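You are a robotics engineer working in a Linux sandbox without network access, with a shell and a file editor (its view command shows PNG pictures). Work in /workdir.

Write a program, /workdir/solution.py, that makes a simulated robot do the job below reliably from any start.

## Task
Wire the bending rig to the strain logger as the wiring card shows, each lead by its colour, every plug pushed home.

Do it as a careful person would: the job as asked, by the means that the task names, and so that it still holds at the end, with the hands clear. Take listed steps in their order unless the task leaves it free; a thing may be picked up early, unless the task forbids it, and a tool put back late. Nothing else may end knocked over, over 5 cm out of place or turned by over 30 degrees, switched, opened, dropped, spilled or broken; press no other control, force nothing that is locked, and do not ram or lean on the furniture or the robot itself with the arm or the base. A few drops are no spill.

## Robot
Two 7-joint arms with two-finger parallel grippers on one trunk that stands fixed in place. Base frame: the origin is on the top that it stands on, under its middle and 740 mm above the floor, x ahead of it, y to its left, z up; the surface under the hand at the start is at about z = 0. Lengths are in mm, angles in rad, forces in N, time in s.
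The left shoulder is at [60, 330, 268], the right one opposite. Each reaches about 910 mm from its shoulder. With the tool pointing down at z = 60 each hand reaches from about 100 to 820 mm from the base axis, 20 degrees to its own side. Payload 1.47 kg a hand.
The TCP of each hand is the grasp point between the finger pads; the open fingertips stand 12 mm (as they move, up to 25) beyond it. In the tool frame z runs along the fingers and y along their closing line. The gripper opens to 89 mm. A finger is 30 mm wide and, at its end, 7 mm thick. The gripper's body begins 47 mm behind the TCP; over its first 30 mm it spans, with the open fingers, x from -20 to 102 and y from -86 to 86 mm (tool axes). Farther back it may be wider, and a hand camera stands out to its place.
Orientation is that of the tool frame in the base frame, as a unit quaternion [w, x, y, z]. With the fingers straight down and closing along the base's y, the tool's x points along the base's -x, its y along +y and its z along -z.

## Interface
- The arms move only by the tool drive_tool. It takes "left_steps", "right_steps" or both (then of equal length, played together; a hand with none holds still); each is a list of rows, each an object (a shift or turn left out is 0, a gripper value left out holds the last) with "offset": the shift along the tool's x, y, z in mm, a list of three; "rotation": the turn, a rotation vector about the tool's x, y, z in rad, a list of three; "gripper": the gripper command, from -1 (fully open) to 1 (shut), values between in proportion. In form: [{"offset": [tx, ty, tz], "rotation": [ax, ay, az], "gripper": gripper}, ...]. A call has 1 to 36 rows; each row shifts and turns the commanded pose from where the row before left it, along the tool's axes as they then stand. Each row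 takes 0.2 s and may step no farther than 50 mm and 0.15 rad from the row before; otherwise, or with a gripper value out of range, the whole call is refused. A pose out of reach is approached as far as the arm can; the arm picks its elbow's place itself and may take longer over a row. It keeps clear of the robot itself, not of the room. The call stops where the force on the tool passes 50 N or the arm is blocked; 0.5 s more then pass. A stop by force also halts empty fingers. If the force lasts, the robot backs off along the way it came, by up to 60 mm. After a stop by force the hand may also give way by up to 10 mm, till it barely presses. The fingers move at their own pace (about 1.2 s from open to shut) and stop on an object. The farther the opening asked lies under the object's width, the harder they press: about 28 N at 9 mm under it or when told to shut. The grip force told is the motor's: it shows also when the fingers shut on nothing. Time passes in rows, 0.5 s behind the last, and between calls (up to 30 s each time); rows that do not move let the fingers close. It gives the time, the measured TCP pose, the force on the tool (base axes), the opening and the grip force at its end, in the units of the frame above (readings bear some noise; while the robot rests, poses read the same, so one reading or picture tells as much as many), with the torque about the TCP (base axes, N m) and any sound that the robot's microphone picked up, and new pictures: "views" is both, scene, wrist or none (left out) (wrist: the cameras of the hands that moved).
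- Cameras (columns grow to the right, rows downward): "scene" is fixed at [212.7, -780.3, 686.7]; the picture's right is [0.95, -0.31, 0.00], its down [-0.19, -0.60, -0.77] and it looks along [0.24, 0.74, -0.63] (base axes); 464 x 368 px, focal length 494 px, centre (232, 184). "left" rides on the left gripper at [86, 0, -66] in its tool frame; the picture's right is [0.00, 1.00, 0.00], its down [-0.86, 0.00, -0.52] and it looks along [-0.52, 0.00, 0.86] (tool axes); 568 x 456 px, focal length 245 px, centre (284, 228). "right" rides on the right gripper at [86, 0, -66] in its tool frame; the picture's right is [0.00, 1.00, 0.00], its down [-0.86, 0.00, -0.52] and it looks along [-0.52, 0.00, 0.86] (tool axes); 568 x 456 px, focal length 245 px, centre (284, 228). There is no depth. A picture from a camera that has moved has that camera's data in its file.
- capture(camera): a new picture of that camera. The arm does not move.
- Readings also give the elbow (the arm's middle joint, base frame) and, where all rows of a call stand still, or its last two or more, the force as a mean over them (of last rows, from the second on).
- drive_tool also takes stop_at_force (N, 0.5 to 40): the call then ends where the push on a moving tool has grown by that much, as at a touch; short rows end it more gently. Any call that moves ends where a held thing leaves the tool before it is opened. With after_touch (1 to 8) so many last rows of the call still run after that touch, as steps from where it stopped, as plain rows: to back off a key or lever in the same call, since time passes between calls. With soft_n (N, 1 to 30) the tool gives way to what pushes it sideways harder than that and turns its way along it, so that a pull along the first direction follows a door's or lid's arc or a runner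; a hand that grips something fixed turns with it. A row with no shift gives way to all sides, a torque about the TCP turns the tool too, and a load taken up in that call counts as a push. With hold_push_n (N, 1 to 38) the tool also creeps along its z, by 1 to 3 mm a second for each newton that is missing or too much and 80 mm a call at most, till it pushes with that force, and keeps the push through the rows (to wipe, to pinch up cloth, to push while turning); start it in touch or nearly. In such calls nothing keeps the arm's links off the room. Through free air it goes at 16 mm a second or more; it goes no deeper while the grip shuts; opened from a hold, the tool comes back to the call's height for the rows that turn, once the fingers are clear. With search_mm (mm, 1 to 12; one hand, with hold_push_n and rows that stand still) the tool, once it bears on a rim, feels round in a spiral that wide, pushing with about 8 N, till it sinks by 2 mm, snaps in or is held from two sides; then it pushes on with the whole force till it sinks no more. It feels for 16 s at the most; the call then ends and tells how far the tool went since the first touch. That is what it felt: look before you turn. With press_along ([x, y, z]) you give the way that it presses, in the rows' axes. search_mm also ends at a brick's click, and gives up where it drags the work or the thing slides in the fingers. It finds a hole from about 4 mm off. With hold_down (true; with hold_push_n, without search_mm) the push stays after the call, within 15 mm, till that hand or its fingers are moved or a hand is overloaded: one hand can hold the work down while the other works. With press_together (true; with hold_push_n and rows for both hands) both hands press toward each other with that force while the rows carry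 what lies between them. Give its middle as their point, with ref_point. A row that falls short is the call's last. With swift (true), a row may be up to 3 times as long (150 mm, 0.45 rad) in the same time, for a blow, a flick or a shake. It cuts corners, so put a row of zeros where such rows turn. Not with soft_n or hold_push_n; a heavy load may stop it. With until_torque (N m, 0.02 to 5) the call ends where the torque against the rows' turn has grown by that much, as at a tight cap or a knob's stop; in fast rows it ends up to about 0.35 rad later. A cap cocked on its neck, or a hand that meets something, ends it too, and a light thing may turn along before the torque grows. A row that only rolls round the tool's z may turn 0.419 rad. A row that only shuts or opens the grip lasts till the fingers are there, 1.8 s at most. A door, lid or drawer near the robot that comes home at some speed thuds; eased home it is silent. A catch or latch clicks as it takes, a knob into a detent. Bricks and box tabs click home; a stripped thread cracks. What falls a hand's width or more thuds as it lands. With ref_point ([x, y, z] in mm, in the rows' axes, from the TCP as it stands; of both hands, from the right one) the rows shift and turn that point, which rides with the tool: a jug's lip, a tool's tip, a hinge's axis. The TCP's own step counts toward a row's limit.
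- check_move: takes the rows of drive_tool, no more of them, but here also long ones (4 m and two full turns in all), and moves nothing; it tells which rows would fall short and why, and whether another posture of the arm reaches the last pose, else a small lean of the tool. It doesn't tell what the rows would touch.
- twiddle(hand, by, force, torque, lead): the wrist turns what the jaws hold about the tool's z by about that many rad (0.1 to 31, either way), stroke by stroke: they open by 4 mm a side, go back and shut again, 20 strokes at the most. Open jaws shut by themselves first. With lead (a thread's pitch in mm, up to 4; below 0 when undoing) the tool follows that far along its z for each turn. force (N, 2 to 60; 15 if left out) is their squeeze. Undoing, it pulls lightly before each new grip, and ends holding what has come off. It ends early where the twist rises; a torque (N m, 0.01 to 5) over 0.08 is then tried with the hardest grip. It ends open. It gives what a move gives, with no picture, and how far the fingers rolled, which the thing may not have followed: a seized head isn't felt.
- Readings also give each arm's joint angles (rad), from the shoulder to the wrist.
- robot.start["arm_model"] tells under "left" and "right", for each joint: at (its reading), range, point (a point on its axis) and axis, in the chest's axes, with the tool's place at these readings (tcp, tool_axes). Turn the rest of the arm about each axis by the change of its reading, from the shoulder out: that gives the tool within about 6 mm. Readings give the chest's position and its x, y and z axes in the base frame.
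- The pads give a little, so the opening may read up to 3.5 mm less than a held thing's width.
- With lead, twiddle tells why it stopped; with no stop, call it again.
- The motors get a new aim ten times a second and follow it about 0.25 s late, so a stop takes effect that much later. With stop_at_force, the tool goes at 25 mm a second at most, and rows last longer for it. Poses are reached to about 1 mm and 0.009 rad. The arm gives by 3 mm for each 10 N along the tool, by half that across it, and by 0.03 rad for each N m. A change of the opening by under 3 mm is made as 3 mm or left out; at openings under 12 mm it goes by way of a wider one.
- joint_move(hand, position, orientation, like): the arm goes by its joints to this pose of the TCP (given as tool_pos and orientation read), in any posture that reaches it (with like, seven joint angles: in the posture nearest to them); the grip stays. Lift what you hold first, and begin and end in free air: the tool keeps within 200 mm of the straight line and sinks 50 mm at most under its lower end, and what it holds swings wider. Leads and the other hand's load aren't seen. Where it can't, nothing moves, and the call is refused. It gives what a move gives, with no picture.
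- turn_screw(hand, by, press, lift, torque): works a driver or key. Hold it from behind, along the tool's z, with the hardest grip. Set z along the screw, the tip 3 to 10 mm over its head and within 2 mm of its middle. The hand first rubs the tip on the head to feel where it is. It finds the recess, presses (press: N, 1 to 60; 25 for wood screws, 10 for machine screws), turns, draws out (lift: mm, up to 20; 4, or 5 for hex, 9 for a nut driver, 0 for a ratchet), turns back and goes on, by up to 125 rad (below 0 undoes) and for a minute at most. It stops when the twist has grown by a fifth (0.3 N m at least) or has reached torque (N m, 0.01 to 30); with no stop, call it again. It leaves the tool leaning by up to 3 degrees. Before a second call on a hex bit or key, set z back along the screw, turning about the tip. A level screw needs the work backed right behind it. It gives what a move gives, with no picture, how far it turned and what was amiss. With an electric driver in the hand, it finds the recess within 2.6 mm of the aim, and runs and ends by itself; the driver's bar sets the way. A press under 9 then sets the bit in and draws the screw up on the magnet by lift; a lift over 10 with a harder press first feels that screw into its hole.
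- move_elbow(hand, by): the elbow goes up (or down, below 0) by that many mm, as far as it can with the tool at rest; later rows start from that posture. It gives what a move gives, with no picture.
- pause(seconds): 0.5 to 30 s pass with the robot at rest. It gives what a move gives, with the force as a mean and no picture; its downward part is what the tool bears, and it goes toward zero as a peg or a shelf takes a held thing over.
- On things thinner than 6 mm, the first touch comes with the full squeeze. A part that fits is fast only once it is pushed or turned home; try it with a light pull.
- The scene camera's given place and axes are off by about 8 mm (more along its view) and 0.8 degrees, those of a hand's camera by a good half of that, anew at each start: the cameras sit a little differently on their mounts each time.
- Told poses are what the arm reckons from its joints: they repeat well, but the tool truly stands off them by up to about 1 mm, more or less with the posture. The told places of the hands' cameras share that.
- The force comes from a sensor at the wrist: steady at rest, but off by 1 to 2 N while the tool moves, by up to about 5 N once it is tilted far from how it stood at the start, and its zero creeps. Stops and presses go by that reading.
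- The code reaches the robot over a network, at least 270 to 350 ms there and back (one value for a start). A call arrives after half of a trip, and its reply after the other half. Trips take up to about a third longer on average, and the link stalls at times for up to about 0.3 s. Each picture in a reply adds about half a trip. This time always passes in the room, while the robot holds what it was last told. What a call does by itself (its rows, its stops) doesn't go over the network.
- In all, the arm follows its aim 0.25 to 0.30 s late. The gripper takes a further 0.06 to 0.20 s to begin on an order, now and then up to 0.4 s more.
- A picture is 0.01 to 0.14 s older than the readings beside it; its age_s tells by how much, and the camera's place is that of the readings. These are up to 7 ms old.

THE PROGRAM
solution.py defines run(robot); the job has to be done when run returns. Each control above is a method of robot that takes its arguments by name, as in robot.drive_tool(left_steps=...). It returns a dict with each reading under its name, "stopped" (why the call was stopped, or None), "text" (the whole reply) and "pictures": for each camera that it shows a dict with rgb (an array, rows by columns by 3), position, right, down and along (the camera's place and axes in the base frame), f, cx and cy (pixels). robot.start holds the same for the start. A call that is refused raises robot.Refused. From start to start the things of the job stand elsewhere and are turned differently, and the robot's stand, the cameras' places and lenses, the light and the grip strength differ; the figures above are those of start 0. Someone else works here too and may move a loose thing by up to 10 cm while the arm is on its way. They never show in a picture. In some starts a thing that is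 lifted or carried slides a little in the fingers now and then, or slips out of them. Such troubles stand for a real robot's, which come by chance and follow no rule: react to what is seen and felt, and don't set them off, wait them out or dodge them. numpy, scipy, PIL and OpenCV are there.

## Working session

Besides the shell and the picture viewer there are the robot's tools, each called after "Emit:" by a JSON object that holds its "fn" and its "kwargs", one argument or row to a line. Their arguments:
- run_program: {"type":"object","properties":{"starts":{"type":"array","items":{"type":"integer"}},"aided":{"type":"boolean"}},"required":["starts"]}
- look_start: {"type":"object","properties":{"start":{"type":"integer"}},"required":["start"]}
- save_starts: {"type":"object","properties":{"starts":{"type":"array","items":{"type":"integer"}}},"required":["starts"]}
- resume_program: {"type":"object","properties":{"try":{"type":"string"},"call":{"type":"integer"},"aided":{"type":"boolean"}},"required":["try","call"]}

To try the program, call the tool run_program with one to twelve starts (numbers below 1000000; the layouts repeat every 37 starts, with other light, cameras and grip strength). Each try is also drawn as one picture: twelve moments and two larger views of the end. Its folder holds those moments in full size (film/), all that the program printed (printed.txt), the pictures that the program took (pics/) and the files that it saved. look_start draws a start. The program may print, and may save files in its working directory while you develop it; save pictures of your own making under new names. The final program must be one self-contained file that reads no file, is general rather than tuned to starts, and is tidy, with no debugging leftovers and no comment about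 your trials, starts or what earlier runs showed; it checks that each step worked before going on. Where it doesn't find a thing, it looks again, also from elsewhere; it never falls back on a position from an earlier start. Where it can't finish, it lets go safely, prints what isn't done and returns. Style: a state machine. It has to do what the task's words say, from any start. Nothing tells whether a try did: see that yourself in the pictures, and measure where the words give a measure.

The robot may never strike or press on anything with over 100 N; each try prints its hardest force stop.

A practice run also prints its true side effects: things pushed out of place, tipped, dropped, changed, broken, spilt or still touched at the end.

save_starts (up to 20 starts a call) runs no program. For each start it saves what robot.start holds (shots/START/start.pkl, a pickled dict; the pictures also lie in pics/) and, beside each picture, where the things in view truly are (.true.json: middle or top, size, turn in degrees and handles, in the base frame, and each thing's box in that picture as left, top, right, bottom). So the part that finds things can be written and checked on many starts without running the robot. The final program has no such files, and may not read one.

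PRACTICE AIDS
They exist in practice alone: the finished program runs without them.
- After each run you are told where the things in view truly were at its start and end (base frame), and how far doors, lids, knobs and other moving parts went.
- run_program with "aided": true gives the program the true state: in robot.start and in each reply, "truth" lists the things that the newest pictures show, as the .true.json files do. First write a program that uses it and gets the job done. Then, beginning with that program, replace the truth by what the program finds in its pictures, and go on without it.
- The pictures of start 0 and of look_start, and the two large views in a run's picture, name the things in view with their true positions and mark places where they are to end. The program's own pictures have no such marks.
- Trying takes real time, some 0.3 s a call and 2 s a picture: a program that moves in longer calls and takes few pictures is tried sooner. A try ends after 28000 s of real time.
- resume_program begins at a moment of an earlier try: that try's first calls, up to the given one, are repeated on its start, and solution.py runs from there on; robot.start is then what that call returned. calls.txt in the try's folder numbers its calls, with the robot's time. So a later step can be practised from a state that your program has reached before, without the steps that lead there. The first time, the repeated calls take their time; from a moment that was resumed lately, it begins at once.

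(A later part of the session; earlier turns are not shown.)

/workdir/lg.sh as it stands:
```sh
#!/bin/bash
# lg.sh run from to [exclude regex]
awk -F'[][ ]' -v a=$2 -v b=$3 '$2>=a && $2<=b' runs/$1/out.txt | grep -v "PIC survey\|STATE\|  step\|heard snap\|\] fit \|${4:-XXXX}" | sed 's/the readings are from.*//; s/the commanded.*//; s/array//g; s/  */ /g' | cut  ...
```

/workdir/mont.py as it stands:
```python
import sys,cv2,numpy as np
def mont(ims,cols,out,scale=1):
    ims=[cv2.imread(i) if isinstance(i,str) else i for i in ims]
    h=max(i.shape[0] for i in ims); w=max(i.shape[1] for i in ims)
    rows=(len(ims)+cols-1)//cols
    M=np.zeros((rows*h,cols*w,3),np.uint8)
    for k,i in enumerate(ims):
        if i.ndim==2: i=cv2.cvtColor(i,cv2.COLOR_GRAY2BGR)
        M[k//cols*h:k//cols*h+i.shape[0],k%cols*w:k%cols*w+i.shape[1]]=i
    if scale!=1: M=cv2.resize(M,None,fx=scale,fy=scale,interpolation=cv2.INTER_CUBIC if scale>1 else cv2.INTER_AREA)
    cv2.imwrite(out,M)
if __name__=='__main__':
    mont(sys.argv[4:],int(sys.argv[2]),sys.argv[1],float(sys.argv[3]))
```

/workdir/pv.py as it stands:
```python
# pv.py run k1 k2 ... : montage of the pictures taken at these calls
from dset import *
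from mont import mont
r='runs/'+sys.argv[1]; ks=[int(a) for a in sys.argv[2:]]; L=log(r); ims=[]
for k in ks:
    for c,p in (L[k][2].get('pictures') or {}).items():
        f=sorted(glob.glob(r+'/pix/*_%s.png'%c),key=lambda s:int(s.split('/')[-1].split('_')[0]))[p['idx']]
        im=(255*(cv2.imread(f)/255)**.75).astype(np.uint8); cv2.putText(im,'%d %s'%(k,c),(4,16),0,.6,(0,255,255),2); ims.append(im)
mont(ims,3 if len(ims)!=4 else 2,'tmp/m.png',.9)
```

```bash
cd /workdir && python3 pv.py 037_start74013 73 94 149 206 231 170; W=190 ./lg.sh 037_start74013 360 930 'seen [^yw]\|elbow\|gap\|tilt\|reloc\|feel\|shift by\|lead' | cut -c1-150
```

```text
[363 721] RIM 13.75
[369 730] RIM 13.83
[386 764] INSERTED blue right True [-2. 4.3 -5.9]
[402 792] seen yellow [(284, 77, 72, 69), (254, -439, -99, 71)]
[402 792] seen white [(282, 241, 87, 78), (256, -289, -84, 67)]
[403 792] choose white left None 49.49
[406 792] shift options white left 71 [('ends', 'l', 'l', 1.0, 9.2), ('cord', 'l', 'l', 3.1, 7.9), ('ends', 'r', 'r', 3.5, -1.6)]
[408 803] PIC close white left [(([0.7, 0.5]), 2, 80), (([ 6.3, -28. ]), -17, 43)]
[410 811] down white left ends cost 1.0 touched True off [ 0.9 -0.3 0.5] [0.6 0.2 0.4]
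[430 855] seen yellow [(285, 78, 70, 74), (253, -439, -99, 72)]
[430 855] seen white [(242, 229, 98, 79), (257, -299, -84, 64)]
[432 855] choose white right ('right', 26, 2.86) 101.6
[434 855] shift options white right 25 [('ends', 'r', 'r', 3.5, -2.4), ('ends', 'l', 'l', 1.0, -1.4)]
[434 855] choose white left ('left', 26, 0.0) 89.92
[436 855] shift options yellow left 222 [('cord', 'l', 'l', 2.1, 3.8), ('ends', 'r', 'r', 1.0, 3.0)]
[440 876] down yellow left cord cost 2.15 touched True off [-0.1 -0.4 3. ] [0. 0.3 1.2]
[455 908] seen yellow [(284, 78, 72, 73), (253, -440, -99, 72)]
[455 908] seen white [(242, 227, 98, 78), (257, -300, -84, 64)]
[457 908] choose white right ('right', 26, 3.09) 101.03
[459 908] shift options white right 27 [('ends', 'r', 'r', 3.6, -2.1), ('ends', 'l', 'l', 1.0, -1.1)]
[459 908] choose white left ('left', 26, 0.0) 89.94
[461 908] shift options yellow left 219 [('cord', 'l', 'l', 2.4, 3.6), ('ends', 'r', 'r', 1.0, 2.9)]
[465 929] down yellow left cord cost 2.43 touched True off [0.3 0.5 3.7] [0.2 0.8 1. ]
[480 962] seen yellow [(285, 78, 71, 70), (253, -440, -97, 71)]
[480 962] seen white [(242, 228, 97, 79), (257, -299, -82, 65)]
[482 962] choose white right ('right', 26, 3.09) 101.38
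[484 962] shift options white right 29 [('ends', 'r', 'r', 3.5, -2.0), ('ends', 'l', 'l', 1.0, -1.1)]
[484 962] choose white left ('left', 26, 0.0) 89.89
[486 962] shift options yellow left 217 [('cord', 'l', 'l', 2.5, 2.9), ('ends', 'r', 'r', 1.0, 2.9)]
[490 984] down yellow left cord cost 2.45 touched True off [-0.9 -0.6 3.6] [0.7 0.5 0.6]
[505 1016] seen yellow [(284, 75, 70, 69), (254, -437, -97, 70)]
[505 1016] seen white [(242, 228, 98, 79), (257, -299, -82, 62)]
[507 1016] choose white right ('right', 26, 3.23) 101.29
[508 1016] shift options white right 26 [('ends', 'r', 'r', 3.4, -2.2)]
[508 1016] choose white left ('left', 26, 0.0) 90.08
[510 1016] shift options yellow left 182 [('cord', 'l', 'l', 3.0, 2.1), ('ends', 'r', 'r', 1.1, 2.4)]
[512 1028] PIC close yellow right [(([ 0.7, -2.4]), 1, 72)]
[514 1036] down yellow right ends cost 1.0 touched True off [ 0.4 -0.6 0.2] [-0.2 2.2 1.3]
[534 1080] seen yellow [(280, 46, 89, 63), (225, -475, -102, 74)]
[534 1080] seen white [(242, 227, 98, 79), (253, -297, -85, 69)]
[536 1080] choose white right ('right', 23, 1.7) 104.92
[539 1080] shift options white right 24 [('ends', 'r', 'r', 2.3, -0.5), ('cord', 'r', 'r', 2.6, -0.8), ('ends', 'l', 'l', 1.0, -0.9)]
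[539 1080] choose white left ('left', 26, 0.0) 89.8
[542 1080] shift options yellow left 82 [('ends', 'l', 'l', 2.0, 1.7), ('cord', 'l', 'l', 2.4, 0.7), ('ends', 'r', 'r', 1.0, -1.5)]
[545 1097] PIC close yellow left []
[557 1119] seen yellow [(280, 46, 88, 65), (225, -475, -103, 76)]
[557 1119] seen white [(242, 228, 98, 78), (254, -297, -84, 67)]
[559 1119] choose white right ('right', 23, 1.89) 104.45
[562 1119] shift options white right 20 [('ends', 'r', 'r', 2.4, -0.8), ('cord', 'r', 'r', 2.8, -1.2), ('ends', 'l', 'l', 1.0, -1.4)]
[562 1119] choose white left ('left', 26, 0.0) 90.22
[565 1119] shift options yellow left 82 [('ends', 'l', 'l', 4.0, -0.4), ('cord', 'l', 'l', 2.4, 0.7), ('ends', 'r', 'r', 1.0, -1.5)]
[569 1143] down yellow left cord cost 2.39 touched True off [0.8 0.7 0.1] [0.4 0.4 0.3]
[583 1176] seen yellow [(255, 52, 65, 63), (219, -451, -116, 79)]
[583 1176] seen white [(242, 228, 98, 78), (253, -301, -83, 71)]
[584 1176] choose white right None 105.01
[585 1176] shift options white right 65 [('ends', 'l', 'l', 1.1, 3.1)]
[587 1186] PIC close white left [(([-0.3, -0.4]), 0, 80)]
[589 1195] down white left ends cost 1.0 touched True off [-0.6 -0.3 0.4] [0.7 0.1 0.9]
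[611 1246] seen yellow [(255, 54, 68, 67), (218, -453, -117, 79)]
[611 1246] seen white [(232, 211, 106, 79), (253, -312, -86, 69)]
[613 1246] choose white right ('right', 26, 3.68) 104.92
[616 1246] shift options white right 37 [('ends', 'r', 'r', 3.7, -1.5), ('cord', 'r', 'r', 3.0, -1.9), ('ends', 'l', 'l', 1.1, 1.0)]
[618 1262] PIC close white left [(([ 0.3, -0.3]), 0, 81)]
[620 1271] down white left ends cost 1.05 touched True off [0.6 0.2 0.6] [0.4 0.5 1.7]
[642 1324] seen yellow [(252, 61, 80, 72), (219, -452, -116, 80)]
[642 1324] seen white [(260, 304, 100, 79), (247, -222, -90, 62)]
[644 1324] choose white right ('right', 23, 2.6) 112.51
[644 1324] choose white left ('left', 23, 0.1) 82.6
[646 1324] shift options yellow left 97 [('cord', 'l', 'l', 2.5, 1.9), ('ends', 'r', 'r', 2.7, 0.2)]
[650 1345] down yellow left cord cost 2.45 touched True off [ 1. -0.3 3.6] [0.3 0.5 0.7]
[659 1366] seen yellow [(252, 61, 80, 73), (219, -451, -117, 79)]
[659 1366] seen white [(260, 302, 100, 79), (247, -222, -91, 65)]
[661 1366] choose white right ('right', 23, 3.4) 113.13
[663 1366] shift options white right 29 [('ends', 'r', 'r', 1.6, 1.8), ('ends', 'l', 'l', 1.0, -3.3)]
[665 1376] PIC close white right [(([ 1.3, -0.9]), 0, 64), (([ -0.7, -62.2]), -2, 46)]
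[667 1384] down white right ends cost 1.15 touched True off [-0.1 1.1 -0.2] [-0.3 2.3 1.3]
[688 1428] seen yellow [(252, 61, 79, 71), (218, -452, -116, 79)]
[688 1428] seen white [(260, 303, 96, 78), (224, -221, -94, 62)]
[690 1428] choose white left ('left', 23, 0.1) 82.42
[690 1428] choose white right ('right', 26, 0.0) 135.96
[692 1428] shift options yellow left 94 [('cord', 'l', 'l', 2.8, 1.6), ('ends', 'r', 'r', 2.4, 0.4)]
[696 1448] down yellow left cord cost 2.76 touched True off [ 0. -0.3 3.9] [0.2 0.4 0.3]
[705 1469] seen yellow [(251, 63, 79, 76), (219, -451, -116, 80)]
[705 1469] seen white [(260, 303, 94, 79), (234, -135, -100, 67)]
[707 1469] choose white right ('right', 30, 3.58) 127.79
[707 1469] choose white left ('left', 23, 0.1) 82.37
[709 1469] shift options yellow left 149 [('cord', 'l', 'l', 3.7, 0.5), ('ends', 'r', 'r', 2.4, 0.1)]
[713 1490] down yellow left cord cost 3.7 touched True off [ 1.4 0.7 -0.1] [0. 0.2 1.2]
[727 1522] seen yellow [(254, 47, 96, 69), (220, -467, -123, 69)]
[727 1522] seen white [(259, 303, 94, 78), (223, -222, -95, 68)]
[729 1522] choose white left ('left', 23, 0.19) 83.07
[729 1522] choose white right ('right', 23, 1.24) 136.6
[731 1530] PIC close white left [(([-0.2, -0.3]), -1, 77)]
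[733 1538] down white left barrel cost 0.31 touched True off [-0. 0.8 -0.2] [0.1 0.2 0.8]
[737 1542] PIC close white right [(([-0.8, -3.9]), -1, 66)]
[739 1550] down white right barrel cost 0.55 touched True off [0.3 0.6 2.5] [-0.5 1.2 1.9]
[761 1592] INSERTED white left True [-3.5 -0.8 -1.5]
[777 1618] INSERTED white right True [-2. -1.5 -7.2]
[793 1644] seen yellow [(250, 33, 80, 63), (219, -466, -117, 75)]
[794 1644] choose green right None 131.17
[796 1644] shift options green right 41 [('ends', 'r', 'r', 2.8, 7.0), ('ends', 'l', 'l', 1.0, 2.7)]
[798 1658] PIC close green right [(([-0.5, 2. ]), 0, 79)]
[800 1666] down green right ends cost 1.78 touched True off [0.9 0. 0.3] [-0.9 1.7 1.2]
[822 1714] seen yellow [(246, 27, 75, 51), (216, -465, -116, 80)]
[824 1714] choose green left ('left', 26, 0.0) 100.75
[824 1714] choose green right ('right', 26, 0.14) 79.87
[825 1714] shift options yellow left 170 [('ends', 'l', 'l', 4.0, 1.9)]
[828 1728] PIC close yellow left [(([-0.7, 2.1]), 1, 59), (([-13.7, -41.5]), 20, 44)]
[830 1735] down yellow left ends cost 4.62 touched True off [0.6 0.1 4.3] [0.9 0.8 1.8]
[847 1771] seen yellow [(245, -122, -59, 52), (217, -467, -118, 79)]
[849 1771] choose green left ('left', 26, 0.0) 102.21
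[849 1771] choose green right ('right', 26, 0.0) 81.28
[853 1771] shift options yellow left 103 [('ends', 'l', 'r', 2.2, 3.0)]
[856 1785] PIC close yellow right [(([-12.5, 8.7]), -178, 47)]
[858 1793] down yellow right ends cost 2.6 touched True off [-0.2 0.2 -3. ] [-0.4 0.8 3.3]
[875 1829] seen yellow [(228, -98, -84, 50), (215, -466, -118, 80)]
[877 1829] choose green right ('right', 26, 0.18) 80.93
[877 1829] choose green left ('left', 26, 0.0) 101.87
[878 1829] shift options yellow left 115 [('ends', 'l', 'l', 2.0, 3.5)]
[881 1841] PIC close yellow left []
[893 1862] seen yellow [(235, 44, 76, 49), (215, -467, -117, 80)]
[895 1862] choose green left ('left', 26, 0.0) 101.76
[895 1862] choose green right ('right', 26, 0.07) 81.46
[896 1862] shift options yellow left 82 [('ends', 'l', 'l', 2.3, 2.3)]
[899 1873] PIC close yellow left []
[911 1892] seen yellow [(247, -407, -105, 47), (214, -466, -117, 79)]
[913 1892] choose green right ('right', 23, 0.62) 81.65
[913 1892] choose green left ('left', 26, 0.0) 101.8
[915 1900] PIC close green right [(([ 0.2, -0.3]), 0, 70)]
[917 1908] down green right barrel cost 0.28 touched True off [-0.1 0.6 -0.9] [0. 2.5 1.3]
[921 1912] PIC close green left [(([0.4, 0.4]), 0, 78)]
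[923 1920] down green left barrel cost 0.0 touched True off [ 0.2 -0.1 -0.4] [ 0.1 -0.3 1.7]
```

View /workdir/tmp/m.png

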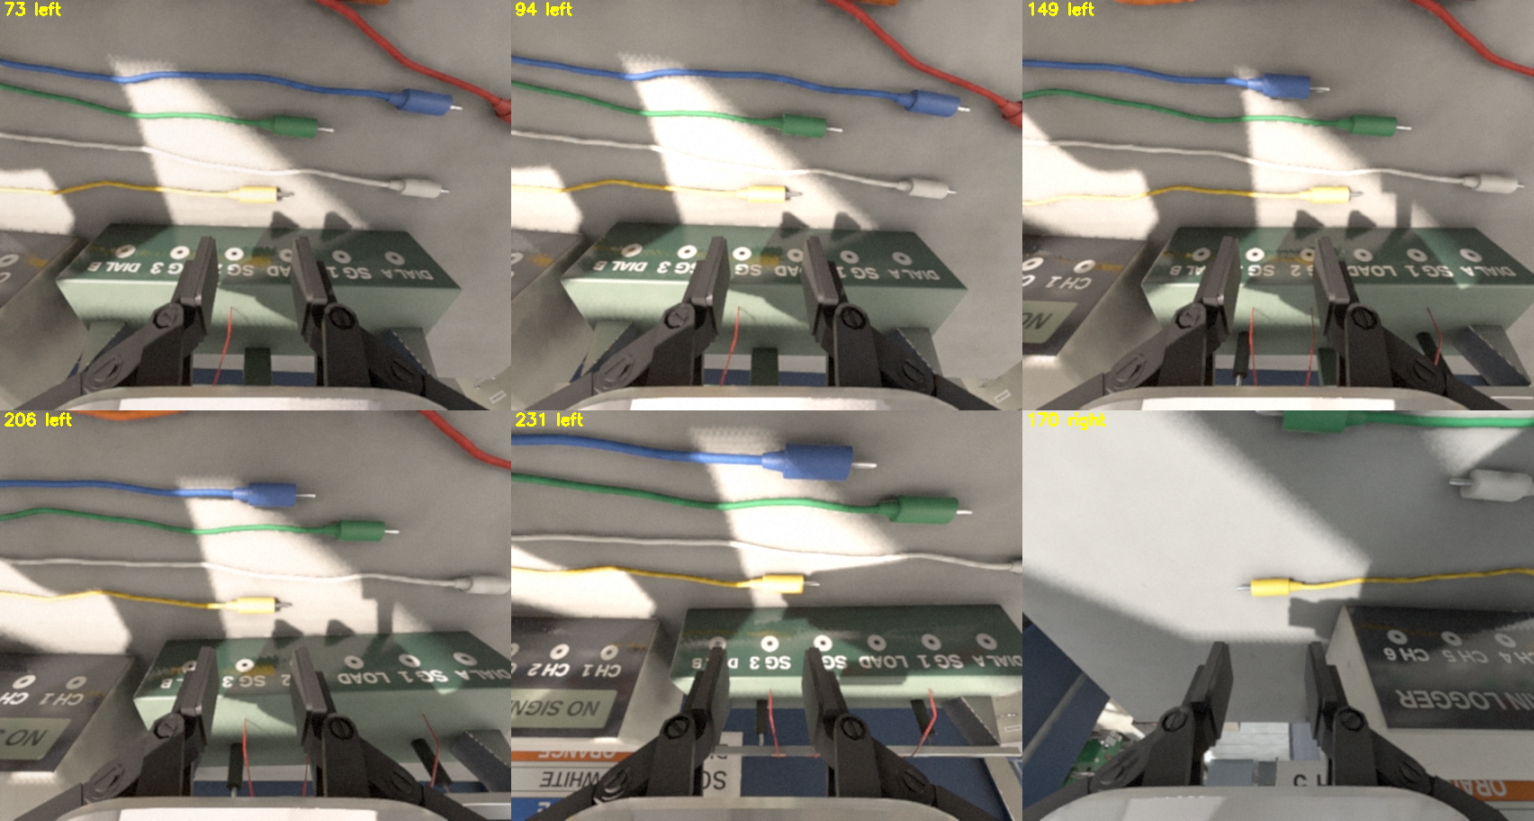

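```bash
cd /workdir && md5sum solution.py tmp/final_036.py && wc -l parts/*.py && ls
```

```text
76fc7f37167153649d69724a04a26bd5  solution.py
76fc7f37167153649d69724a04a26bd5  tmp/final_036.py
     7 parts/00_about.py
   181 parts/10_geometry.py
   276 parts/20_view.py
   260 parts/30_plugs.py
    97 parts/40_card.py
   377 parts/45_bench.py
   146 parts/50_arms.py
   799 parts/60_job.py
    24 parts/dev_col.py
    49 parts/dev_collect.py
    26 parts/dev_ins.py
    17 parts/dev_ins2.py
    22 parts/dev_reach.py
    43 parts/dev_rec.py
    27 parts/dev_wig.py
  2351 total
ana.py
ba1.py
build.sh
chk.py
chk2.py
dset.py
e1.py
e2.py
e3.py
e4.py
ed.py
exlib.py
final.py
fs.py
ik.py
keep.sh
lg.sh
lint.py
lk.py
mkexp.py
mont.py
parts
pc.py
pics
psim.py
pushes.py
pv.py
pz.py
rod.py
runs
sh2.py
shifts.py
shots
solution.py
start0
summ.py
t_card.py
t_det.py
t_det2.py
t_det3.py
t_feel.py
t_foul.py
t_held.py
t_held2.py
t_held3.py
t_held4.py
t_insp.py
t_out.py
t_plan.py
t_prof.py
t_q.py
t_search.py
t_search2.py
t_show.py
t_sock.py
t_sun.py
t_track.py
t_track2.py
t_unload.py
tmp
top.py
```

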